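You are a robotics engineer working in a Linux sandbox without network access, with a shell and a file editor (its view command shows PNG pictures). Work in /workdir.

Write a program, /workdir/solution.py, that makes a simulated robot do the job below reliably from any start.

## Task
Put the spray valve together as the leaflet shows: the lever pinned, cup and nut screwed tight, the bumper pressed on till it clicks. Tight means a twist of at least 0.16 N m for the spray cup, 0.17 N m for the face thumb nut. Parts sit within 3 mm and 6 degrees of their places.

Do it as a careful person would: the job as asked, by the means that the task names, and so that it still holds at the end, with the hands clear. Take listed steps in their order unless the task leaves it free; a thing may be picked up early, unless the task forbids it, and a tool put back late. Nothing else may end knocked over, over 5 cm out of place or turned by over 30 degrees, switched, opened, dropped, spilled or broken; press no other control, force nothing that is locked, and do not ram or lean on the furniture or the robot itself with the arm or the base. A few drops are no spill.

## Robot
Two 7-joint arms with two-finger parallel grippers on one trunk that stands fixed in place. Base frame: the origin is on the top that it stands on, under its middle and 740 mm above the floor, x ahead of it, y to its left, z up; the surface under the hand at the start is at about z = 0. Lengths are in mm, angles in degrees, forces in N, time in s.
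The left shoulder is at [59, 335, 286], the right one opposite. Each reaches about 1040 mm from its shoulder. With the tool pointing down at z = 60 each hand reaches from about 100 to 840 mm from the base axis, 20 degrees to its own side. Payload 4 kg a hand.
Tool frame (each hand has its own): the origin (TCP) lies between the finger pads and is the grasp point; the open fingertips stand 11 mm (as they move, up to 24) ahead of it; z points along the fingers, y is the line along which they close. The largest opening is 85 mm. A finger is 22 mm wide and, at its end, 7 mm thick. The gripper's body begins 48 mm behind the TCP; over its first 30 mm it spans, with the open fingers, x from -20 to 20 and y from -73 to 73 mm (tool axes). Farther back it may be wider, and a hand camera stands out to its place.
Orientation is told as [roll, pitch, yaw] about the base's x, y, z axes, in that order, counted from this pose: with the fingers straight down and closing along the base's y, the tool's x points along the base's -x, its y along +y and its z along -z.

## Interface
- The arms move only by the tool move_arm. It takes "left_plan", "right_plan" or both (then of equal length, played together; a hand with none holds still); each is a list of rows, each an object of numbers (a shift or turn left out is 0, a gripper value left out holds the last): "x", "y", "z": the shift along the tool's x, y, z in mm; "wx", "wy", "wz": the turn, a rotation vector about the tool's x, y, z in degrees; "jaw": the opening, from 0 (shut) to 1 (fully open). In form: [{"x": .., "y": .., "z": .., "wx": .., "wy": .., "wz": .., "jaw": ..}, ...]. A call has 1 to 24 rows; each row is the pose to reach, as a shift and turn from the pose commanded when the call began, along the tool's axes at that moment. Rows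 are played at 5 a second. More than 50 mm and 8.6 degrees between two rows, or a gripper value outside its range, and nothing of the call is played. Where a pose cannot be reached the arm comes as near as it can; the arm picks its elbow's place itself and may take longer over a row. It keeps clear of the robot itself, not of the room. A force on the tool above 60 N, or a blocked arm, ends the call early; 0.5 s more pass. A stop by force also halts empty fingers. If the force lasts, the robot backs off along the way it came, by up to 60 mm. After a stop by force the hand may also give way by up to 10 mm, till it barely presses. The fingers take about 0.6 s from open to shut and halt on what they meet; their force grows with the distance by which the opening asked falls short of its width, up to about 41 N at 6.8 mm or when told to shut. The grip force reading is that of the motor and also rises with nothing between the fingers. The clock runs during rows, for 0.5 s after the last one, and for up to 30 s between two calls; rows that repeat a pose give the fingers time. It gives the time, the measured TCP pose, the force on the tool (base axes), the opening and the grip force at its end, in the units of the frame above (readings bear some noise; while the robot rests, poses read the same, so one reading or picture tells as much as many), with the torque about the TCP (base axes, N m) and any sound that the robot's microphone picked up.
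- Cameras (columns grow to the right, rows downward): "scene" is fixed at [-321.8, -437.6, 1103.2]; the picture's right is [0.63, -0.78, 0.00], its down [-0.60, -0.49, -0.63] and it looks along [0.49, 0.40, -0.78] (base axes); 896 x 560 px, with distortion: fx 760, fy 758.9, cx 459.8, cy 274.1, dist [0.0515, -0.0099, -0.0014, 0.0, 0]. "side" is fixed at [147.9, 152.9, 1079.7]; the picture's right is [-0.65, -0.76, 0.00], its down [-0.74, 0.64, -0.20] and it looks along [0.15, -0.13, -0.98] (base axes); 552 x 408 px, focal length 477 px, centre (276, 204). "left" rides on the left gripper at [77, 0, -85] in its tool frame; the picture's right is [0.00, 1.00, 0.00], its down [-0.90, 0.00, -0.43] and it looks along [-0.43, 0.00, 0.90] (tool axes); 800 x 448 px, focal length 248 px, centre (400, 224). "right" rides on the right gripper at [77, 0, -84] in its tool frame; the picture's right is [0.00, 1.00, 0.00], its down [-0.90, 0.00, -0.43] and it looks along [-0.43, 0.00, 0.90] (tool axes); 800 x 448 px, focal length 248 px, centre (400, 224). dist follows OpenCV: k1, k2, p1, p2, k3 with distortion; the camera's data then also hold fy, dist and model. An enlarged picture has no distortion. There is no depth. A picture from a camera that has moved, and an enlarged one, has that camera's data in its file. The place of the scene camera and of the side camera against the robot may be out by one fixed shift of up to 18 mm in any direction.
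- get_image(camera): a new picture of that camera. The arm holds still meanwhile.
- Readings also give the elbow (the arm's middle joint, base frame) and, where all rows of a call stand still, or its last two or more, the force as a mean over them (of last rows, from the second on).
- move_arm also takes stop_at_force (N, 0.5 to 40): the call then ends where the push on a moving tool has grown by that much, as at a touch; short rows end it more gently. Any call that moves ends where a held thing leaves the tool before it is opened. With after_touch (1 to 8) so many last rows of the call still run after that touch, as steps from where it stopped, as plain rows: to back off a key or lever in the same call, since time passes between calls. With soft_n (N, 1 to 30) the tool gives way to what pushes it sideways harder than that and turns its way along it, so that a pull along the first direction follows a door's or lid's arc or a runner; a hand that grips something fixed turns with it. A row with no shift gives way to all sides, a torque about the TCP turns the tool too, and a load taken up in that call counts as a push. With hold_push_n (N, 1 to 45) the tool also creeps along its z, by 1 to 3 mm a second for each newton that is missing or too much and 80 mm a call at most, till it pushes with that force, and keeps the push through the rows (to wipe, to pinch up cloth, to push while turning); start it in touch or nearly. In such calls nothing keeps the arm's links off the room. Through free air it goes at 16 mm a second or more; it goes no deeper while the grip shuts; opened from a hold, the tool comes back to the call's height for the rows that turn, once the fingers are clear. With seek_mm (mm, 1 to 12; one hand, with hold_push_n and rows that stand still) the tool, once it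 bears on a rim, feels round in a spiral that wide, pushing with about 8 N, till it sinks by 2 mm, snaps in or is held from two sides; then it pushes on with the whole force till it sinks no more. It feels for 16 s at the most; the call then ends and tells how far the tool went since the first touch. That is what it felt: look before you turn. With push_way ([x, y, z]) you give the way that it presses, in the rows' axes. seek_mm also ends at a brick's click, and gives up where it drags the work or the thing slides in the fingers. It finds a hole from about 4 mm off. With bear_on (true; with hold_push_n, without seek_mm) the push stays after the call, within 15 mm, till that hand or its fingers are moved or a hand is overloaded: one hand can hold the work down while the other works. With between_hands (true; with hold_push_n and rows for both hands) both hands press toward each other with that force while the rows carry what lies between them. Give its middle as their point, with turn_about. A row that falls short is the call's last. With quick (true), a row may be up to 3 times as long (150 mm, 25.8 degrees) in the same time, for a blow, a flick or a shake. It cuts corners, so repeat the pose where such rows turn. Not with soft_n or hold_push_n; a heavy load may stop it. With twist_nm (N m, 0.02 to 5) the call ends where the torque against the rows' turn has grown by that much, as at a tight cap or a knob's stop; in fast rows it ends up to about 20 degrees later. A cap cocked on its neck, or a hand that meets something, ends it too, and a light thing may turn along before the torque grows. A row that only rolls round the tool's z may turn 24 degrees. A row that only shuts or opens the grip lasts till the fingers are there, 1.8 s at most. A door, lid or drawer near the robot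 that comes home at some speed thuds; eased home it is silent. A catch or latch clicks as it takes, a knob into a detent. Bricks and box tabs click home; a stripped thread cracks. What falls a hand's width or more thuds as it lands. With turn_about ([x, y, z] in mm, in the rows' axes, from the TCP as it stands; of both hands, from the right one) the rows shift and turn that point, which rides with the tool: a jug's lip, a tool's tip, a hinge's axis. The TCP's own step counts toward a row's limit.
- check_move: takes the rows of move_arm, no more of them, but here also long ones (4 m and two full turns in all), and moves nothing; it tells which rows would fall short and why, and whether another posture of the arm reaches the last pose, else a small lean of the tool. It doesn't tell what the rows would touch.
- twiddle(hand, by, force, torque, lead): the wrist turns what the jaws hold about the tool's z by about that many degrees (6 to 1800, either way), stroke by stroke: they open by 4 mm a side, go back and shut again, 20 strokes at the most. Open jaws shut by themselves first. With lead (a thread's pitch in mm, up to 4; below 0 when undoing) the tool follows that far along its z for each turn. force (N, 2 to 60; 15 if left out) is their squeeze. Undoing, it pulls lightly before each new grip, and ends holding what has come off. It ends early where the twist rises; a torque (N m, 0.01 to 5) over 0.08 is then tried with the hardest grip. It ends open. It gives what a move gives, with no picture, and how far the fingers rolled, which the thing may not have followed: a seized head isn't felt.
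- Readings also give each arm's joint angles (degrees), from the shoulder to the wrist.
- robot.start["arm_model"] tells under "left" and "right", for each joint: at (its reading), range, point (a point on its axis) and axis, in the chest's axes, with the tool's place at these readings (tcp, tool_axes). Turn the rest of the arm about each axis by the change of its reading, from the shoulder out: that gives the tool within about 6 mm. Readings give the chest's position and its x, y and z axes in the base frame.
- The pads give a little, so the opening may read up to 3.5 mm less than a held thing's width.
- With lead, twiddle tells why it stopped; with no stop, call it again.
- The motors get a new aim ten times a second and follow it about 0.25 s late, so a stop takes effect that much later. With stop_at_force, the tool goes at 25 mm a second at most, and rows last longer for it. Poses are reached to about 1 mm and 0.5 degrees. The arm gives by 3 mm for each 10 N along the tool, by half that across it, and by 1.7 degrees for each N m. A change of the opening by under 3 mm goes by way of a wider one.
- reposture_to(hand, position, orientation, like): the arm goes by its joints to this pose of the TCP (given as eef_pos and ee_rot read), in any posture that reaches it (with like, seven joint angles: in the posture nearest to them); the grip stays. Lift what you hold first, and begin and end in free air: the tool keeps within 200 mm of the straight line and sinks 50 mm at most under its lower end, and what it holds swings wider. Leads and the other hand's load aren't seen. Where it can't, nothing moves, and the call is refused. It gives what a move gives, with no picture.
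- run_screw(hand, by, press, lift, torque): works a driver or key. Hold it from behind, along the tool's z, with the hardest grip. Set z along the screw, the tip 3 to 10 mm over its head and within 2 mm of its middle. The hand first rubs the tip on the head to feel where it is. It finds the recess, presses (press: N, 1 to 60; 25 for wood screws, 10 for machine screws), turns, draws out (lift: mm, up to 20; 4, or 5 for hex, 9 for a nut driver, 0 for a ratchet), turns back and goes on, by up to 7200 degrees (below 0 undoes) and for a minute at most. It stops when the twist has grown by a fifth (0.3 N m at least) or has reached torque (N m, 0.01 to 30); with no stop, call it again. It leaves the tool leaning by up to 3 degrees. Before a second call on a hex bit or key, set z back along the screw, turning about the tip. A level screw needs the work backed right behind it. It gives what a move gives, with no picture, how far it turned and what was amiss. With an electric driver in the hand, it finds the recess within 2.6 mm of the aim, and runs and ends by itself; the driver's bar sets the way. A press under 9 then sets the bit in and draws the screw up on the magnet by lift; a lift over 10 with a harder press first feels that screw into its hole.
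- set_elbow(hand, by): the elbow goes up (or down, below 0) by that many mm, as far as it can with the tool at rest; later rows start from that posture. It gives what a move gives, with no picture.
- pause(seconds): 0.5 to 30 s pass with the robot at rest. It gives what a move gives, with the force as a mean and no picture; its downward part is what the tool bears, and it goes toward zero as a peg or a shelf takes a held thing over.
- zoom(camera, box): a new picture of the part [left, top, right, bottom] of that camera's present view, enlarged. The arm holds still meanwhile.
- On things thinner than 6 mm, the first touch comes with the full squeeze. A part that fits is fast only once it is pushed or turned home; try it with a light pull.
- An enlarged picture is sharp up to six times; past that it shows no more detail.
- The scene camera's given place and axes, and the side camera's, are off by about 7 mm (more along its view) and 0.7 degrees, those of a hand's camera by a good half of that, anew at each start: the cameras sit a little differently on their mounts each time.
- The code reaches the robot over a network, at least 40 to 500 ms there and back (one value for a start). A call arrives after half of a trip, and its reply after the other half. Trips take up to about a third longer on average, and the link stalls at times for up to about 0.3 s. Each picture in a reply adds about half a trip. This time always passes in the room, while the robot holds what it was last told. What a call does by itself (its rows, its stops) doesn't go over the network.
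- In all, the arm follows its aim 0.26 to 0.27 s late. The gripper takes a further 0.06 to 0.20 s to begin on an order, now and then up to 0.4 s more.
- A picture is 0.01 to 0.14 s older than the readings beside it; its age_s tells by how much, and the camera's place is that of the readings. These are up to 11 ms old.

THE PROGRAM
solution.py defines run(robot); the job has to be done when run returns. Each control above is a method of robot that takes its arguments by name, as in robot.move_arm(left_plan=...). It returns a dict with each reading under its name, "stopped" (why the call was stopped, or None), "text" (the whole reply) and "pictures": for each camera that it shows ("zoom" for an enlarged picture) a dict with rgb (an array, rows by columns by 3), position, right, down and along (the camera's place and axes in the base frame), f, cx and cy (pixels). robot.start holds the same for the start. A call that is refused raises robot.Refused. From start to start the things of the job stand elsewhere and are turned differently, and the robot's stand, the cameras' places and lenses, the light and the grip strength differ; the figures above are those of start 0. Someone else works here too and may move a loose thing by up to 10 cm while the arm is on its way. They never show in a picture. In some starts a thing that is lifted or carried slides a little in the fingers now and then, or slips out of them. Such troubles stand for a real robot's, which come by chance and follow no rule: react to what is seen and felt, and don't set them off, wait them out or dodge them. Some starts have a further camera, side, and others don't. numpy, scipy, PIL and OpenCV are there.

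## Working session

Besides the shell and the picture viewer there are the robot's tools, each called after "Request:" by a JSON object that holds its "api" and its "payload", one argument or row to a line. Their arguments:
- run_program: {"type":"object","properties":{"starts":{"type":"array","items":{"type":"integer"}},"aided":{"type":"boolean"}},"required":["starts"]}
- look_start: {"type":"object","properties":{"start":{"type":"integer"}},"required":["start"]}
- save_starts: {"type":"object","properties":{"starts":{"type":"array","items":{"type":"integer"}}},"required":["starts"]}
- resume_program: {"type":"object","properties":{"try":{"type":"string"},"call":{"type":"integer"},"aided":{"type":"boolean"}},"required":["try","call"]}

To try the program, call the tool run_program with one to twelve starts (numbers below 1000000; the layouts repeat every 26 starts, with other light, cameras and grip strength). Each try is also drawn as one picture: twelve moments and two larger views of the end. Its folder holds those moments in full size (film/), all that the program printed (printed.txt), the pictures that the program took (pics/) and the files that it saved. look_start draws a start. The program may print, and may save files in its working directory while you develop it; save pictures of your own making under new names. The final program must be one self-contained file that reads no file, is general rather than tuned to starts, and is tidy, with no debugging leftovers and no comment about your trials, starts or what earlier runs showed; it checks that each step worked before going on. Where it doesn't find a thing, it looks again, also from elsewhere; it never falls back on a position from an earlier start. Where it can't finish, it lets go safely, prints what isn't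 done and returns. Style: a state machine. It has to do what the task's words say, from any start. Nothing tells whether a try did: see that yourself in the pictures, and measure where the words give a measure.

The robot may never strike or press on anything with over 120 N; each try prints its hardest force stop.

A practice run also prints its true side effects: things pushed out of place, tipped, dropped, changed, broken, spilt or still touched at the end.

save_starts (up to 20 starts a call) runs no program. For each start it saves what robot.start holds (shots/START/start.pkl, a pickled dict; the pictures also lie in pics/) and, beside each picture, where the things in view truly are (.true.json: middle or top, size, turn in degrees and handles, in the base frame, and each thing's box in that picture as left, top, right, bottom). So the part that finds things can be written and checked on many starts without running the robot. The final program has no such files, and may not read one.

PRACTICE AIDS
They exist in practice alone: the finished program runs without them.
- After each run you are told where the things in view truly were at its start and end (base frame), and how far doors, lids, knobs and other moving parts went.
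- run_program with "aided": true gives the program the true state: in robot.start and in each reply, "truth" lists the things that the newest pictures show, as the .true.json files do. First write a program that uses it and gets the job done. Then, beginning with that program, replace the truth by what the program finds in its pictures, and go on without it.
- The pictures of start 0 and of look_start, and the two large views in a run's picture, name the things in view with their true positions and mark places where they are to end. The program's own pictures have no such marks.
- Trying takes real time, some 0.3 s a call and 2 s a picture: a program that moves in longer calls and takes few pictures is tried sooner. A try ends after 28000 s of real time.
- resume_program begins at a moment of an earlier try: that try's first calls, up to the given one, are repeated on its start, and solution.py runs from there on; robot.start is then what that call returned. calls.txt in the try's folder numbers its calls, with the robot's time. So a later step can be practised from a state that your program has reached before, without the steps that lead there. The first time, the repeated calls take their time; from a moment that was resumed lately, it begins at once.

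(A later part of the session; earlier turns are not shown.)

```bash
cd /workdir; wc -l src/*.py tools/*; cat tools/mk.sh; cat tools/dev.py
```

```text
   126 src/a_geometry.py
    78 src/b_kinematics.py
    92 src/c_camera.py
   101 src/d_room.py
   323 src/e_hand.py
   144 src/f_shapes.py
   183 src/g_fitting.py
    99 src/h_parts.py
   178 src/i_finding.py
    83 src/j_grips.py
   182 src/k_bench.py
   124 src/l_fetching.py
    69 src/m_places.py
   421 src/n_job.py
    85 tools/L.py
    16 tools/ba.py
   151 tools/dev.py
   126 tools/dev_old.py
    37 tools/geo.py
    35 tools/gripmodel.py
    33 tools/gripmodel2.py
    16 tools/gripmodel3.py
     4 tools/last.sh
    58 tools/lib0.py
     4 tools/mk.sh
    16 tools/montage.py
     2 tools/pr.sh
  2786 total
#!/bin/bash
# usage: mk.sh [stop expression] [resume pickle] [state] -> solution.py made of src + dev
cd /workdir; cat src/[a-z]_*.py tools/dev.py > solution.py; python -m py_compile solution.py
python -c "import json,sys; a=sys.argv[1:]+['']*3; json.dump({'stop':a[0],'resume':a[1] and '/workdir/'+a[1],'state':a[2]},open('/workdir/tmp/conf.json','w'))" "$@"


# ---- development aids (not part of the final program)
import time as _time, pickle as _pickle, os as _os, json as _json
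np.set_printoptions(suppress=True, precision=2, linewidth=220)
TRUTH, _count, _job = {}, [0], [None]
_plain_call = Link.call
_ALL = {p.name: p for p in (LEAFLET, TRAY, BODY, HEAD, *LOOSE)}


def _note_truth(reply):
    for t in reply.get("truth") or []:
        TRUTH[t["name"].split()[-1]] = dict(t, at=_count[0])


def _f(v, d=1):
    return "[" + ",".join("%.*f" % (d, x) for x in v) + "]"


def _logged_call(self, name, **arguments):
    t0 = _time.time()
    _count[0] += 1
    try:
        reply = _plain_call(self, name, **arguments)
    except self.robot.Refused as e:
        print("#%d %s REFUSED %s" % (_count[0], name, str(e)[:200]))
        raise
    _note_truth(reply)
    side = arguments.get("hand") or arguments.get("camera") or ("left" if "left_plan" in arguments else "right")
    opts = " ".join("%s=%s" % (k[:9], _f(v) if isinstance(v, list) else v) for k, v in arguments.items() if not k.endswith("_plan") and k not in ("hand", "camera", "like", "box", "position", "orientation"))
    if name in ("get_image", "zoom"):
        print("#%d %s %s" % (_count[0], name, side))
    else:
        r = self.readings
        n = len(arguments.get(side + "_plan", []))
        print("#%d %s %s%s %s p=%s r=%s F=%s w=%.1f q=%s t=%.0f (%.0fs)%s" % (
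            _count[0], name.replace("move_arm", "mv").replace("reposture_to", "rp"), side[0], n or "", opts, _f(r[side + "_eef_pos"]), _f(r[side + "_ee_rot"], 0), _f(r[side + "_contact_force"]),
            r[side + "_gripper_width"], _f(r[side + "_joint angles"], 0), r["time_s"], _time.time() - t0,
            " STOP: %s" % reply["stopped"].split("; the commanded")[0][:150] if reply["stopped"] else ""))
        known = ("time_s", "left_", "right_", "chest", "left joints", "right joints", "truth", "stops so far", "stopped")
        extra = [l for l in reply["text"].split("\n") if l.strip() and not l.startswith(known)]
        if extra: print("    TEXT:", " | ".join(extra)[:400])
    return reply


Link.call = _logged_call
_plain_sighting = Sighting.__init__
_plain_zoom = Hand.zoom


def _zoom(self, box):
    view = _plain_zoom(self, box)
    view.number, view.side = _count[0], self.side
    return view


Hand.zoom = _zoom


def _sighting(self, part, T, views, spans, frame=None, scenery=(), *more, **named):
    t0 = _time.process_time()
    _plain_sighting(self, part, T, views, spans, frame, scenery, *more, **named)
    key = "body" if part is HEAD else part.name.split()[-1]
    t = TRUTH.get(key)
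    note = ""
    if t and t["at"] >= views[0].number:
        c = self.pose[:3, 3] + 90 * Z if key == "body" else part.centre(self.pose)
        note = " err=%s tilt=%s" % (_f(c - t["centre"]), t["tilt"])
        if key == "body": note += " dyaw=%.1f" % wrap(bearing(self.pose[:3, 0]) - t["yaw"])
    d = inverse(T) @ self.pose
    print("  SEE %s %s sp=%s sup=%.2f merit=%.2f moved=%s/%s%s (%.1fs)" % (key, [v.number for v in views], _f(spans, 0), self.support, self.merit, _f(part.centre(self.pose) - part.centre(T)), _f(turn_vector(d)), note, _time.process_time() - t0))
    with open("sights.pkl", "ab") as f:
        _pickle.dump(dict(part=part.name, start=T, pose=self.pose, spans=spans, frame=frame, merit=self.merit, truth=t,
                          views=[(v.number, v.side, v.pose, v.opening) for v in views],
                          scenery=[(next((p.name for p in _ALL.values() if p.shape is s), "finger"), U) for s, U in scenery]), f)


Sighting.__init__ = _sighting
_plain_find = Bench.find_part


def _find_part(self, survey, part, known):
    merit, T = _plain_find(self, survey, part, known)
    t = TRUTH.get(part.name.split()[-1])
    if merit < 0.35 or t and T is not None and norm(part.centre(T)[:2] - t["centre"][:2]) > 4:
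        print("  FIND %s %.2f %s truth %s" % (part.name, merit, None if T is None else _f(part.centre(T), 0), t and (t["centre"], t["tilt"])))
    return merit, T


Bench.find_part = _find_part
_plain_plan = Fetcher.plan


def _plan(self, part, *a):
    t0 = _time.process_time()
    p = _plain_plan(self, part, *a)
    print("  PLAN %s %s cost=%.0f cam=%.0f open=%.0f tcp=%s (%.1fs)" % (part.name, p.hand.side, p.cost, bearing((p.place @ p.grip)[:3, 0]), p.opening, _f((p.place @ p.grip)[:3, 3]), _time.process_time() - t0))
    return p


Fetcher.plan = _plan
_plain_enter = Job.enter


def _enter(self, state):
    if state != "choose":
        b = self.bench
        name = lambda p: p and p.name
        _pickle.dump(dict(state=state, part=name(self.part), done=[p.name for p in self.done], worker=self.worker.side, holder=self.holder and self.holder.side,
                          hands=[(h.correction, h.bias, h.aim, name(h.part), h.held, h.width, h.way_out) for h in self.hands],
                          fixtures=[(p.name, T) for p, T in b.fixtures], places={p.name: T for p, T in b.places.items()},
                          fitted={p.name: T for p, T in b.fitted.items()}, things=self.room.things,
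                          start=_START[0], count=_count[0]), open("state_%d.pkl" % _count[0], "wb"))
        line = ""
        if "body" in TRUTH and b.fitted:
            t = TRUTH["body"]
            B = shift(*t["centre"][:2]) @ turn(Z, t["yaw"])
            line = " ".join("%s%s/%d" % (k[:4], _f(carry(inverse(B), TRUTH[k]["centre"]), 0), TRUTH[k]["tilt"]) for k in [p.name.split()[-1] for p in b.fitted][-2:] if k in TRUTH)
        print("STATE %s %s call=%d t=%.0f real=%.0f %s" % (state, name(self.part), _count[0], self.link.readings["time_s"], _time.time() - _T0[0], line))
    if _STOP[0] and _STOP[0](self, state):
        return "end"
    return _plain_enter(self, state)


Job.enter = _enter
_START, _T0, _STOP = [None], [0.0], [None]


def run(robot):
    _T0[0] = _time.time()
    conf = _json.load(open("/workdir/tmp/conf.json"))
    if conf.get("stop"):
        _STOP[0] = eval("lambda job, state: " + conf["stop"])
    if "arm_model" in robot.start and robot.start["time_s"] < 1.0:
        _START[0] = {"arm_model": robot.start["arm_model"], "chest position": robot.start["chest position"]}
        _note_truth(robot.start)
        return Job(robot).run()
    s = _pickle.load(open(conf["resume"], "rb"))
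    _START[0], _count[0] = s["start"], s["count"]
    robot.start = {**robot.start, **s["start"], "pictures": _pickle.load(open("/workdir/shots/0/start.pkl", "rb"))["pictures"]}
    job = Job(robot)
    hand = {h.side: h for h in job.hands}
    job.part, job.done, job.worker, job.holder = _ALL.get(s["part"]), {_ALL[n] for n in s["done"]}, hand[s["worker"]], hand.get(s["holder"])
    for h, row in zip(job.hands, s["hands"]):
        h.correction, h.bias, h.aim, name, h.held, h.width, h.way_out = row
        h.part = _ALL.get(name)
    b = job.bench
    b.fixtures = [(_ALL[n], T) for n, T in s["fixtures"]]
    b.places, b.fitted = ({_ALL[n]: T for n, T in s[k].items()} for k in ("places", "fitted"))
    job.room.things = s["things"]
    job.run(conf.get("state") or s["state"])
```

```bash
cd /workdir; cat src/a_*.py src/b_*.py src/c_*.py src/d_*.py
```

```text
import collections
import copy
import functools
import itertools

import cv2
import numpy as np
from scipy import ndimage
from scipy.sparse import csgraph
from scipy.spatial.transform import Rotation


# ---------------------------------------------------------------- geometry
# A pose is a 4 x 4 matrix. Lengths are in mm, angles in degrees.

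X, Y, Z = np.eye(3)
DOWN = np.diag([-1.0, 1.0, -1.0, 1.0])


def unit(v):
    v = np.asarray(v, float)
    return v / np.maximum(np.linalg.norm(v, axis=-1, keepdims=True), 1e-12)


def norm(v):
    return float(np.linalg.norm(v))


def wrap(angle):
    return (angle + 180.0) % 360.0 - 180.0


def heading(angle):
    return np.array([np.cos(np.radians(angle)), np.sin(np.radians(angle)), 0.0])


def bearing(v):
    return float(np.degrees(np.arctan2(v[1], v[0])))


def angle_between(a, b):
    return float(np.degrees(np.arccos(np.clip(unit(a) @ unit(b), -1.0, 1.0))))


def pose(rotation, position):
    T = np.eye(4)
    T[:3, :3], T[:3, 3] = rotation, position
    return T


def shift(x=0.0, y=0.0, z=0.0):
    return pose(np.eye(3), [x, y, z])


def turn(axis, angle=1.0):
    """Turn about an axis; with no angle the axis is a rotation vector."""
    return pose(cv2.Rodrigues(np.radians(np.asarray(axis, float) * angle))[0], 0.0)


def turn_vector(T):
    return np.degrees(Rotation.from_matrix(T[:3, :3]).as_rotvec())


def swing(a, b):
    """The least turn that takes direction a to direction b."""
    axis = np.cross(a, b)
    if norm(axis) < 1e-9:
        axis = np.cross(a, X if abs(a[0]) < 0.9 else Y)
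    return turn(unit(axis), angle_between(a, b))


def inverse(T):
    return pose(T[:3, :3].T, -T[:3, :3].T @ T[:3, 3])


def carry(T, points):
    return np.asarray(points, float) @ T[:3, :3].T + T[:3, 3]


def placed(T, position):
    return pose(T[:3, :3], position)


def raised(T, height):
    return shift(z=height) @ T


def apart(A, B):
    """Distance and angle between two poses."""
    return norm(A[:3, 3] - B[:3, 3]), norm(turn_vector(inverse(A) @ B))


def mirrored(T):
    """The mirror image of a pose in the plane y = 0."""
    return T * np.outer([1, -1, 1, 1], [1, -1, 1, 1])


def pointing(camera, lean=0.0):
    """The tool pointing down, its camera toward a bearing; lean tips the fingers that way too."""
    return turn(Z, camera + 180.0) @ DOWN @ turn(Y, lean)


def reaching(T, own_point, point):
    """T shifted so that a point of its own frame comes to lie at point."""
    return placed(T, np.asarray(point, float) - T[:3, :3] @ np.asarray(own_point, float))


def about(frame, T):
    """The motion T, given in the axes of frame, as one in the outer axes."""
    return frame @ T @ inverse(frame)


def from_reading(position, angles):
    return pose(Rotation.from_euler("xyz", angles, degrees=True).as_matrix(), position) @ DOWN


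def to_reading(T):
    angles = Rotation.from_matrix((T @ DOWN)[:3, :3]).as_euler("xyz", degrees=True)
    return [float(v) for v in T[:3, 3]], [float(v) for v in angles]


def blend(A, B, step=45.0, turn_step=8.0):
    """Poses on the straight way from A (left out) to B."""
    vector = turn_vector(inverse(A) @ B)
    count = np.ceil(max(norm(B[:3, 3] - A[:3, 3]) / step, norm(vector) / turn_step, 1.0) - 1e-6)
    return [placed(A @ turn(vector, s), A[:3, 3] + s * (B[:3, 3] - A[:3, 3])) for s in np.arange(1, count + 1) / count]


# -------------------------------------------------------------- kinematics

class Linkage:
    """One arm as a ball joint, an elbow and a ball joint: near enough to plan with."""

    def __init__(self, model, chest, side):
        points = np.array(model["point"], float) + chest
        self.shoulder = np.array([points[0, 0], points[0, 1], points[1, 2]])
        self.upper = norm(points[3] - points[1])
        self.fore = norm(points[5] - points[3])
        self.hand = norm(np.array(model["tcp"]) + chest - points[5])
        self.limits = np.array(model["range"], float)
        self.out = 1.0 if side == "left" else -1.0
        self.signs = np.array([-self.out, 1, self.out, 1, self.out, 1, self.out])
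        self.rest = self.solve(placed(turn(Z, 180.0) @ DOWN, self.shoulder + [330.0, 30.0 * self.out, 90.0]), [15.0])[0]

    def forward(self, joints):
        """The tool's pose, the elbow and the wrist."""
        q = np.asarray(joints, float) * self.signs
        A = shift(*self.shoulder) @ turn(Z, q[0]) @ turn(Y, q[1]) @ turn(Z, q[2]) @ shift(z=self.upper)
        B = A @ turn(Y, q[3]) @ shift(z=self.fore)
        T = B @ turn(Z, q[4]) @ turn(Y, q[5]) @ turn(Z, q[6] + 180.0) @ shift(z=self.hand)
        return T, A[:3, 3], B[:3, 3]

    def solve(self, T, swivels):
        """Joints for a tool pose, a row for each angle by which the elbow is swung outward; none out of reach."""
        reach = T[:3, 3] - self.hand * T[:3, 2] - self.shoulder
        length = norm(reach)
        if not abs(self.upper - self.fore) + 1.0 < length < self.upper + self.fore - 1.0:
            return np.zeros((0, 7))
        along, angles = reach / length, np.radians(-self.out * np.array(swivels, float))[:, None]
        top = unit(Z - along * along[2])
        side = np.cross(along, top)
        up, hinge = np.cos(angles) * top + np.sin(angles) * side, np.sin(angles) * top - np.cos(angles) * side
        foot = (self.upper ** 2 - self.fore ** 2 + length ** 2) / (2 * length)
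        height = np.sqrt(self.upper ** 2 - foot ** 2)
        upper = np.stack([height * along - foot * up, self.upper * hinge, foot * along + height * up], 2) / self.upper
        fore = np.stack([-height * along - (length - foot) * up, self.fore * hinge, (length - foot) * along - height * up], 1)
        wrist = fore @ T[:3, :3] * [-1.0, -1.0, 1.0] / self.fore
        bend = np.degrees(np.arctan2(height, foot) + np.arctan2(height, length - foot))
        joints = np.column_stack([*self.euler(upper), np.full(len(up), bend), *self.euler(wrist)]) * self.signs
        behind = upper[:, :2, 2] @ reach[:2] < 0
        return wrap(np.where(behind[:, None], joints * [1, -1, 1, 1, 1, 1, 1] + [180, 0, 180, 0, 0, 0, 0], joints))

    @staticmethod
    def euler(R):
        return np.degrees([np.arctan2(R[:, 1, 2], R[:, 0, 2]), np.arccos(np.clip(R[:, 2, 2], -1, 1)),
                           np.arctan2(R[:, 2, 1], -R[:, 2, 0])])

    def margin(self, joints):
        """Degrees to the nearest end of a joint's range, or to a straight wrist or elbow."""
        straight = np.abs(joints[..., [3, 5]]) - [14.0, 10.0]
        return np.concatenate([joints - self.limits[:, 0], self.limits[:, 1] - joints, straight], -1).min(-1)

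    def posture(self, T, start):
        """The handiest posture for a tool pose, elbow up and a little out, coming from start; None out of reach."""
        swivels = np.array([15, 0, 30, 45, -15, 60])
        choices = self.solve(T, swivels)
        if not len(choices):
            return None
        efforts = np.abs(choices - start).max(1) + 0.2 * np.linalg.norm(choices - start, axis=1)
        return choices[np.argmin(efforts + 7.0 * np.maximum(20.0 - self.margin(choices), 0.0) + 0.6 * np.abs(swivels - 15))]

    def sweep(self, A, start, B, goal):
        """The tool's poses and the joints from A to B while the joints go straight from start to goal."""
        count = int(max(np.abs(goal - start).max() / 9.0, np.abs(goal - start)[:4].max() / 2.5)) + 2
        shares = np.linspace(0, 1, count)
        joints = [start + s * (goal - start) for s in shares]
        poses = [self.forward(q)[0] for q in joints]
        first, last = A[:3, 3] - poses[0][:3, 3], B[:3, 3] - poses[-1][:3, 3]
        return [shift(*(1 - s) * first + s * last) @ P for s, P in zip(shares, poses)], joints

    def balls(self, joints):
        """Points along the upper arm and the forearm."""
        _, elbow, wrist = self.forward(joints)
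        return np.vstack([np.linspace(self.shoulder, elbow, 8)[2:], np.linspace(elbow, wrist, 7)])


# ----------------------------------------------------------------- cameras

MOUNT = shift(76.8, 0.0, -84.6) @ turn(Y, -25.5) @ turn(Z, 90.0)
FOCAL, WIDTH, HEIGHT = 248.1, 800, 448


class View:
    """A picture with the pose of its camera (x right, y down, z along)."""

    def __init__(self, picture, correction=np.eye(4)):
        axes = np.array([picture["right"], picture["down"], picture["along"]], float).T
        u, _, vt = np.linalg.svd(axes)
        self.given = pose(u @ vt, picture["position"])
        self.pose = self.given @ correction
        self.rgb = np.ascontiguousarray(picture["rgb"], dtype=np.uint8)
        self.focal = np.array([picture["f"], picture.get("fy", picture["f"])], float)
        self.centre = np.array([picture["cx"], picture["cy"]], float) - 0.5
        self.distortion = np.array(picture.get("dist") or np.zeros(5), float)
        self.size = np.array(self.rgb.shape[1::-1])
        self.tool, self.opening = None, None

    @property
    def eye(self):
        return self.pose[:3, 3]

    def paints(self):
        return paint_maps(self.rgb)

    def window(self, low, high, zoom=1.0):
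        """The part of this view between two corners (in pixels), enlarged."""
        low, high = (np.clip(np.round(corner), 0, self.size).astype(int) for corner in (low, high))
        view = copy.copy(self)
        view.__dict__.pop("paints", None)
        view.size = np.round((high - low) * zoom).astype(int)
        view.rgb = cv2.resize(self.rgb[low[1]:high[1], low[0]:high[0]], tuple(view.size), interpolation=cv2.INTER_CUBIC)
        gain = view.size / (high - low)
        view.focal, view.centre = self.focal * gain, (self.centre - low + 0.5) * gain - 0.5
        return view

    def around(self, points, margin):
        """The window that holds some points and a margin in pixels."""
        pixels = np.clip(self.project(points), 0, self.size)
        return self.window(pixels.min(0) - margin, pixels.max(0) + margin)

    def project(self, points):
        c = (np.asarray(points, float) - self.eye) @ self.pose[:3, :3]
        xy = c[..., :2] / np.maximum(c[..., 2:], 1e-3)
        if self.distortion.any():
            k1, k2, p1, p2, k3 = self.distortion
            x, y = np.moveaxis(np.clip(xy, -1.5, 1.5), -1, 0)
            r = x * x + y * y
            gain = 1 + r * (k1 + r * (k2 + r * k3))
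            xy = np.stack([x * gain + 2 * p1 * x * y + p2 * (r + 2 * x * x),
                           y * gain + p1 * (r + 2 * y * y) + 2 * p2 * x * y], -1)
        return xy * self.focal + self.centre

    def rays(self, pixels):
        xy = (np.asarray(pixels, float) - self.centre) / self.focal
        return unit(np.concatenate([xy, np.ones_like(xy[..., :1])], -1) @ self.pose[:3, :3].T)

    def on_level(self, pixels, height):
        rays = self.rays(pixels)
        return self.eye + rays * ((height - self.eye[2]) / np.minimum(rays[..., 2:], -1e-3))

    def contains(self, pixels, border=2.0):
        return np.all((pixels >= border) & (pixels <= self.size - 1 - border), -1)


def sample(image, pixels):
    """The image's values at pixels (an array of any shape by 2)."""
    flat = np.clip(pixels, -1e4, 1e4).reshape(-1, 2).astype(np.float32)
    count = len(flat)
    grid = np.zeros((-(-max(count, 1) // 1024) * 1024, 2), np.float32)
    grid[:count] = flat
    values = cv2.remap(image, grid.reshape(-1, 1024, 2), None, cv2.INTER_LINEAR, borderMode=cv2.BORDER_REPLICATE)
    return values.reshape(len(grid), -1)[:count].reshape(pixels.shape[:-1] + image.shape[2:])


def mosaic(wide, tiles):
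    """One fine view, made of a wide one and enlarged tiles of it; each tile has an exposure of its own."""
    whole = wide.window((130, 0), (670, 345), tiles[0].focal[0] / wide.focal[0])
    for tile in tiles:
        gain = whole.focal / tile.focal
        warp = np.column_stack([np.diag(gain), whole.centre - gain * tile.centre])
        cover = cv2.warpAffine(np.ones(tile.rgb.shape[:2], np.uint8), warp, tuple(whole.size), flags=cv2.INTER_NEAREST) > 0
        fine = cv2.warpAffine(tile.rgb, warp, tuple(whole.size), borderMode=cv2.BORDER_REPLICATE)[cover]
        exposure = np.median((whole.rgb[cover][::7] + 1.0) / (fine[::7] + 1.0), axis=0)
        whole.rgb[cover] = np.clip(fine * exposure + 0.5, 0, 255)
    return whole


# --------------------------------------------------------------- clearance

FULL_OPENING = 85.0


def tip_reach(opening):
    """How far the fingertips stand ahead of the TCP."""
    return 24.3 - 57.15 + np.sqrt(57.15 ** 2 - (opening / 2 - 5.6) ** 2)


def spaced(corners, spacing):
    corners = np.asarray(corners, float)
    return np.vstack([np.linspace(a, b, int(norm(b - a) / spacing) + 2) for a, b in zip(corners, corners[1:])])


def box_skin(low, high, spacing=9.0):
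    axes = [np.linspace(a, b, int((b - a) / spacing) + 2) for a, b in zip(low, high)]
    points = np.stack(np.meshgrid(*axes), -1).reshape(-1, 3)
    return points[np.any((points == low) | (points == high), 1)]


def tube_skin(radius, first, last, spacing=14.0):
    return np.array([radius * heading(a) + z * Z for z in np.arange(first, last, spacing) for a in range(0, 360, 18)])


HAND_BACK = np.vstack([
    box_skin([-30, -42, -100], [30, 42, -66]), tube_skin(40, -170, -95), tube_skin(47, -355, -170, 20.0),
    box_skin([-55, -15, -120], [-32, 15, -84]), box_skin([63, -17, -114], [97, 17, -82]),
    box_skin([32, -46, -166], [78, 46, -138], 14.0)])


@functools.lru_cache(maxsize=64)
def hand_skin(opening):
    """Points on the hand's surface, in the tool frame."""
    inner, tip = opening / 2, tip_reach(opening)
    spread = opening / FULL_OPENING
    finger = spaced([(inner, tip - 37), (inner, tip), (inner + 8.5, tip), (inner + 8.5, tip - 6),
                     (inner + 13, tip - 10), (inner + 14, tip - 30)], 3.0)
    links = spaced([(inner + 1, tip - 40), (inner + 18, tip - 37), (inner + 33, tip - 49),
                    (63 + 12 * spread, -60 - 22 * spread), (56 + 14 * spread, -72 - 22 * spread), (40, -92)], 5.0)
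    palm = spaced([(0, -48), (inner + 1, min(tip - 40, -48))], 6.0)
    half = [(x, y, z) for outline, xs in ((finger, np.linspace(-11, 11, 5)), (links, np.linspace(-16, 16, 5)),
                                          (palm, (-20, 0, 20))) for x in xs for y, z in outline]
    return np.vstack([half, np.array(half) * [1, -1, 1], HAND_BACK])


def solid(T, half, corner=0.0, coat=0.0):
    """A box round a pose as a row of numbers; it is widened by a round corner, and all over by a coat."""
    reach = np.abs(T[:3, :3]) @ np.add(half, [corner, corner, 0.0]) + coat
    return np.concatenate([T[:3, 3] - reach, T[:3, 3] + reach, inverse(T)[:3].ravel(), half, [corner, coat]])


def block(T, low, high):
    return solid(T @ shift(*np.add(low, high) / 2), np.subtract(high, low) / 2)


def post(T, radius, bottom, top):
    return solid(T @ shift(z=(bottom + top) / 2), [0.0, 0.0, (top - bottom) / 2], radius)


def ball(centre, radius):
    return solid(shift(*centre), np.zeros(3), coat=radius)


def clearance(points, solids, most=30.0):
    """For each set of points, the least distance to the solids, if that is less than most."""
    flat, rows = points.reshape(-1, 3), np.reshape(solids, (-1, 23))
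    least = np.full(len(flat), most)
    for row in rows[np.all((rows[:, :3] < flat.max(0) + most) & (rows[:, 3:6] > flat.min(0) - most), 1)]:
        near = np.flatnonzero(np.all((flat > row[:3] - most) & (flat < row[3:6] + most), 1))
        x, y, z = (np.abs(carry(row[6:18].reshape(3, 4), flat[near])) - row[18:21]).T
        aside = np.hypot(np.maximum(x, 0), np.maximum(y, 0)) + np.minimum(np.maximum(x, y), 0) - row[21]
        distance = np.hypot(np.maximum(aside, 0), np.maximum(z, 0)) + np.minimum(np.maximum(aside, z), 0) - row[22]
        least[near] = np.minimum(least[near], distance)
    return least.reshape(points.shape[:-1]).min(-1)


def tray_solids(T):
    rims = [block(T, [-170, y - 2, 0], [170, y + 2, 14]) for y in (-128, 128)]
    rims += [block(T, [x - 2, -130, 0], [x + 2, 130, 14]) for x in (-168, 168)]
    return rims + [block(T, [-170, -130, 0], [170, 130, 4])]


def leaflet_solids(T):
    """T: the middle of the front foot, x pointing into the leaflet."""
    return [block(T @ turn(Y, 30.0), [-3, -213, -10], [50, 213, 312]), block(T, [150, -213, 0], [200, 213, 268])]


class Room:
    """What stands about, by name."""

    def __init__(self):
        self.things = {"table": [block(np.eye(4), [-2000, -2000, -500], [2000, 2000, 0])],
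                       "trunk": [post(np.eye(4), 58, 0, 125), block(np.eye(4), [-110, -45, 115], [100, 45, 150]),
                                 post(np.eye(4), 32, 0, 1500), post(shift(60, 330), 60, 0, 340),
                                 post(shift(60, -330), 60, 0, 340)]}

    def solids(self, without=()):
        return [solid for name, solids in self.things.items() if name not in without for solid in solids]
```

```bash
cd /workdir; cat src/e_*.py
```

```text
# ------------------------------------------------------------------- hands

class Trouble(Exception):
    """A step did not go as planned."""


class Link:
    """The line to the robot; it keeps the newest readings."""

    def __init__(self, robot):
        self.robot = robot
        self.readings = dict(robot.start)

    def call(self, name, **arguments):
        reply = getattr(self.robot, name)(**arguments)
        if name != "check_move":
            self.readings.update(reply)
        return reply


class Hand:
    def __init__(self, link, room, side):
        self.link, self.room, self.side = link, room, side
        self.other = None
        self.part, self.held, self.width = None, np.eye(4), 0.0
        self.way_out = []
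        start = link.robot.start
        self.linkage = Linkage(start["arm_model"][side], np.array(start["chest position"]), side)
        self.correction = np.eye(4)
        self.bias = np.zeros(3)
        self.aim = self.reading
        self.note_bias(View(start["pictures"][side]))
        self.park = placed(pointing(0.0), self.linkage.shoulder + [300.0, 160.0 * self.linkage.out, 90.0])

    def read(self, name):
        return self.link.readings[self.side + "_" + name]

    @property
    def reading(self):
        return from_reading(self.read("eef_pos"), self.read("ee_rot"))

    @property
    def pose(self):
        return shift(*self.bias) @ self.reading

    @property
    def joints(self):
        return np.array(self.read("joint angles"), float)

    @property
    def opening(self):
        return float(self.read("gripper_width"))

    @property
    def load(self):
        """Points on what the hand holds, in the tool frame."""
        return carry(self.held, self.part.skin[::5]) if self.part else np.zeros((0, 3))

    def grip(self, part, held):
        """Shut the fingers on a part; held: its pose in the tool frame."""
        opening = self.opening
        self.set_fingers(WIDTHS[part] - 10.0)
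        if abs(self.opening - WIDTHS[part]) > 3.5:
            self.set_fingers(opening)
            raise Trouble("the fingers did not get hold of the %s" % part.name)
        self.part, self.held, self.width = part, held, self.opening

    def check_hold(self, reply):
        for hand in (self.other, self):
            told = hand is self and "left the tool" in (reply["stopped"] or "")
            if hand.part and (told or hand.opening < hand.width - 4.0):
                name, hand.part = hand.part.name, None
                raise Trouble("the %s has left the fingers" % name)

    def note_bias(self, view):
        """A picture tells the tool's place more exactly than the pose reading does."""
        bias = (view.given @ inverse(MOUNT))[:3, 3] - self.reading[:3, 3]
        if norm(bias) < 2.5:
            self.bias = bias

    # -- moving

    def rows(self, poses, opening=None):
        rows, last = [], np.zeros(3)
        for T in poses:
            step = inverse(self.aim) @ shift(*-self.bias) @ T
            vector = turn_vector(step)
            last = min((vector + 360.0 * k * unit(vector) for k in (-1, 0, 1)), key=lambda v: norm(v - last))
            row = dict(zip(("x", "y", "z", "wx", "wy", "wz"), map(float, [*step[:3, 3], *last])))
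            if opening is not None:
                row["jaw"] = float(np.clip(opening / FULL_OPENING, 0.0, 1.0))
            rows.append(row)
        return rows

    @property
    def goal(self):
        """The pose that the hand was last told to take."""
        return shift(*self.bias) @ self.aim

    def play(self, poses, opening=None, **options):
        """Go through the poses; the reply of the last call, which may have been stopped."""
        for first in range(0, len(poses), 24):
            batch = poses[first:first + 24]
            reply = self.link.call("move_arm", **{self.side + "_plan": self.rows(batch, opening)}, **options)
            self.aim = shift(*-self.bias) @ batch[-1]
            distance, angle = apart(self.aim, self.reading)
            ended = reply["stopped"] or distance > 12.0 or angle > 5.0
            if ended or "hold_push_n" in options:
                self.aim = self.reading
            self.check_hold(reply)
            if ended:
                break
        return reply

    def line(self, T, step=45.0, opening=None, **options):
        return self.play(blend(self.goal, T, step, min(8.0, step)), opening, **options)

    def slide(self, vector, step=45.0, opening=None, **options):
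        return self.line(shift(*vector) @ self.goal, step, opening, **options)

    def set_fingers(self, opening, rows=1):
        return self.play([self.goal] * rows, opening)

    def approach(self, T, step=12.0, force=6.0):
        """Go straight to T, which should be free of all touch."""
        if self.line(T, step, stop_at_force=force)["stopped"] or apart(self.pose, T)[0] > 5.0:
            raise Trouble("the %s hand met something on its way" % self.side)

    def trim(self, T, across=np.zeros(3), within=0.35):
        """Take out what is left of the error at T, all of it or that across a direction."""
        for _ in range(3):
            error = T[:3, 3] - self.pose[:3, 3]
            error -= across * (error @ across)
            if norm(error) <= within:
                break
            self.slide(0.8 * error)

    def press(self, way, force, **options):
        """Creep along a way (in the base frame) until the tool pushes with that force."""
        return self.play([self.goal] * 5, hold_push_n=force, push_way=[float(v) for v in way @ self.goal[:3, :3]], **options)

    def release(self, opening):
        self.part = None
        self.set_fingers(opening, 2)

    def withdraw(self):
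        """Leave the work by the way that was noted for it."""
        while self.way_out:
            self.line(self.way_out.pop(0), 20.0, stop_at_force=8.0)

    def work(self, name, **arguments):
        """A control that moves the hand by itself."""
        reply = self.link.call(name, hand=self.side, **arguments)
        self.aim = self.reading
        self.check_hold(reply)
        return reply

    def solids(self, parked=False):
        """This arm and hand, as an obstacle to the other."""
        T, joints = (self.park, self.linkage.solve(self.park, [15.0])[0]) if parked else (self.pose, self.joints)
        return [*(ball(centre, 62.0) for centre in self.linkage.balls(joints)), post(T, 55, -350, -165),
                block(T, [-55, -60, -170], [97, 60, -80]), block(T, [-20, -75, -80], [20, 75, -15]),
                block(T, [-11, -self.opening / 2 - 14, -15], [11, self.opening / 2 + 14, 24]),
                *(self.part.solids(T @ self.held) if self.part else ())]

    def room_along(self, poses, joints, skin, solids):
        """How much room the hand and the arm have at each of some poses."""
        arm = clearance(np.array([self.linkage.balls(q)[3:] for q in joints]), solids, 80.0) - 50.0
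        return np.minimum(clearance(np.array([carry(T, skin) for T in poses]), solids), arm)

    def halts(self, T, joints):
        """Places to halt at near a pose: drawn back, raised, or upright high above it."""
        halts = []
        for back, up in ((50, 0), (110, 0), (0, 70), (40, 130), (0, max(300.0 - T[2, 3], 40.0)), (90, 220)):
            P = raised(T @ shift(z=-back), up)
            near = self.linkage.posture(P, joints)
            if near is not None and self.linkage.margin(near) > -5.0:
                halts.append((P, near))
        away = (T[:3, 3] - self.linkage.shoulder) * [1, 1, 0]
        for reach, height in ((np.clip(norm(away), 300.0, 560.0), 320.0), (330.0, 420.0)):
            spot = self.linkage.shoulder * [1, 1, 0] + reach * unit(away) + height * Z
            near = self.linkage.solve(placed(DOWN, spot), [15.0])[0]
            near[6] = np.clip(joints[6], -160.0, 160.0)
            halts.append((placed(self.linkage.forward(near)[0], spot), near))
        return halts

    def route(self, T, barred):
        """The quickest clear way to T as a list of halts (pose and joints), or None."""
        goal = self.linkage.posture(T, self.joints)
        if goal is None:
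            return None
        skin = np.vstack([hand_skin(self.opening)[::3], self.load])
        solids = self.room.solids() + self.other.solids()
        stops = [(self.pose, self.joints), (T, goal)]
        ends = list(zip([self.pose, T], self.room_along(*zip(*stops), skin, solids)))
        stops += self.halts(*stops[0]) + self.halts(*stops[1])
        stops.append((self.linkage.forward(self.linkage.rest)[0], self.linkage.rest))

        def clear(start, end):
            poses, joints = self.linkage.sweep(*start, *end)
            places = np.array([P[:3, 3] for P in poses])
            bulge = np.linalg.norm(places - np.linspace(places[0], places[-1], len(poses)), axis=1).max()
            if bulge > 170.0 or places[:, 2].min() < places[[0, -1], 2].min() - 40.0:
                return False
            wanted = [min(28.0, *(room + 0.15 * np.dot(apart(P, E), [1, 2]) for E, room in ends)) - 2.0 for P in poses]
            return bool(np.all(self.room_along(poses, joints, skin, solids) >= wanted))

        postures = np.array([joints for _, joints in stops])
        lengths = np.abs(postures[:, None] - postures).max(2) + 22.0
        for start, end in barred:
            lengths[np.ix_(np.abs(postures - start).max(1) < 6.0, np.abs(postures - end).max(1) < 1.0)] = 0.0
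        tried = set()
        while True:
            before = csgraph.dijkstra(lengths, indices=0, return_predecessors=True)[1]
            if before[1] < 0:
                return None
            path = [1]
            while path[0] != 0:
                path.insert(0, before[path[0]])
            for leg in zip(path, path[1:]):
                if leg not in tried and not clear(stops[leg[0]], stops[leg[1]]):
                    lengths[leg] = lengths[leg[::-1]] = 0.0
                    break
                tried.add(leg)
            else:
                return [stops[i] for i in path[1:]]

    def drive(self, T, joints):
        """Go to T by the joints; False if the robot will not."""
        position, orientation = to_reading(shift(*-self.bias) @ T)
        try:
            self.work("reposture_to", position=position, orientation=orientation, like=[float(q) for q in joints])
        except self.link.robot.Refused:
            return False
        distance, angle = apart(self.pose, T)
        if distance > 8.0 or angle > 4.0:
            raise Trouble("the %s arm was stopped on its way" % self.side)
        self.aim = shift(*-self.bias) @ T
        return True

    def travel(self, T, opening=None):
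        """Go to T by a way that keeps clear of the room and of the other arm."""
        barred = []
        while len(barred) < 5:
            halts = [] if max(apart(self.pose, T)) < 2.0 else self.route(T, barred)
            if halts is None:
                break
            for halt in halts:
                if not self.drive(*halt):
                    barred.append((self.joints, halt[1]))
                    break
            else:
                if opening is not None and abs(opening - self.opening) > 1.5:
                    self.set_fingers(opening)
                return
        raise Trouble("the %s hand finds no way to its goal" % self.side)

    def make_way(self):
        if apart(self.pose, self.park)[0] > 20.0:
            self.travel(self.park)

    def cost(self, poses, opening, solids, room=8.0, fingers=False):
        """The effort of going through some poses; infinite if the arm cannot, or if it or the hand has too little room."""
        postures = [self.linkage.posture(poses[0], self.joints)]
        for T in poses[1:]:
            if postures[-1] is not None:
                postures.append(self.linkage.posture(T, postures[-1]))
        if postures[-1] is None or np.abs(np.diff(postures, axis=0)).max(initial=0.0) > 100.0:
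            return np.inf
        margin = self.linkage.margin(np.array(postures)).min()
        skin = hand_skin(opening)
        if margin < 2.0 or self.room_along(poses, postures, skin[fingers | (skin[:, 2] < -30.0)], solids).min() < room:
            return np.inf
        return 0.15 * np.abs(postures[0] - self.joints).max() + 0.15 * max(0.0, 22.0 - margin) ** 2

    # -- looking

    def aside(self, T):
        """A pose near T from which the camera sees the same things at another angle."""
        solids = self.room.solids() + self.other.solids()
        for rise, way in itertools.product((35.0, 90.0), (180.0, 120.0, -120.0, 70.0, -70.0)):
            P = shift(*65.0 * heading(bearing(T[:3, 0]) + way) + rise * Z) @ T
            if self.cost([P], FULL_OPENING, solids, 15.0, fingers=True) < np.inf:
                return P
        return raised(T, 70.0)

    def zoom(self, box):
        """An enlarged picture of this hand's camera, taken at rest; a whole one without a box."""
        for _ in range(4):
            before = self.reading
            if box is None:
                picture = self.link.call("get_image", camera=self.side)["pictures"][self.side]
            else:
                picture = self.link.call("zoom", camera=self.side, box=[int(round(v)) for v in box])["pictures"]["zoom"]
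            if np.dot(apart(before, self.reading), [1.0, 2.0]) < 0.6:
                break
        view = View(picture, self.correction)
        self.note_bias(view)
        view.tool, view.opening = view.given @ inverse(MOUNT), self.opening
        return view

    def look(self, points, margin=6.0):
        """A picture enlarged to hold some points and a margin round them."""
        c = carry(inverse(self.pose @ MOUNT @ self.correction), points)
        depths, middle = np.maximum(c[:, 2:], 20.0), np.array([WIDTH, HEIGHT]) / 2
        low, high = (FOCAL * (c[:, :2] - margin) / depths).min(0), (FOCAL * (c[:, :2] + margin) / depths).max(0)
        half = middle * np.clip(((high - low) / 2 / middle).max(), 1 / 6, 1.0)
        centre = np.clip(middle + (low + high) / 2, half, 2 * middle - half)
        return self.zoom([*(centre - half), *(centre + half)])

    def look_twice(self, points, first, second, opening=None):
        """Pictures of some points from two poses."""
        views = []
        for T in (first, second):
            self.travel(T, opening)
            views.append(self.look(points, 10.0))
        return views

    def overlook(self):
        """A fine view of all that lies under the hand."""
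        return mosaic(self.zoom(None), [self.zoom([u, v, u + 240, v + 135]) for u in (160, 400) for v in (0, 130)])
```

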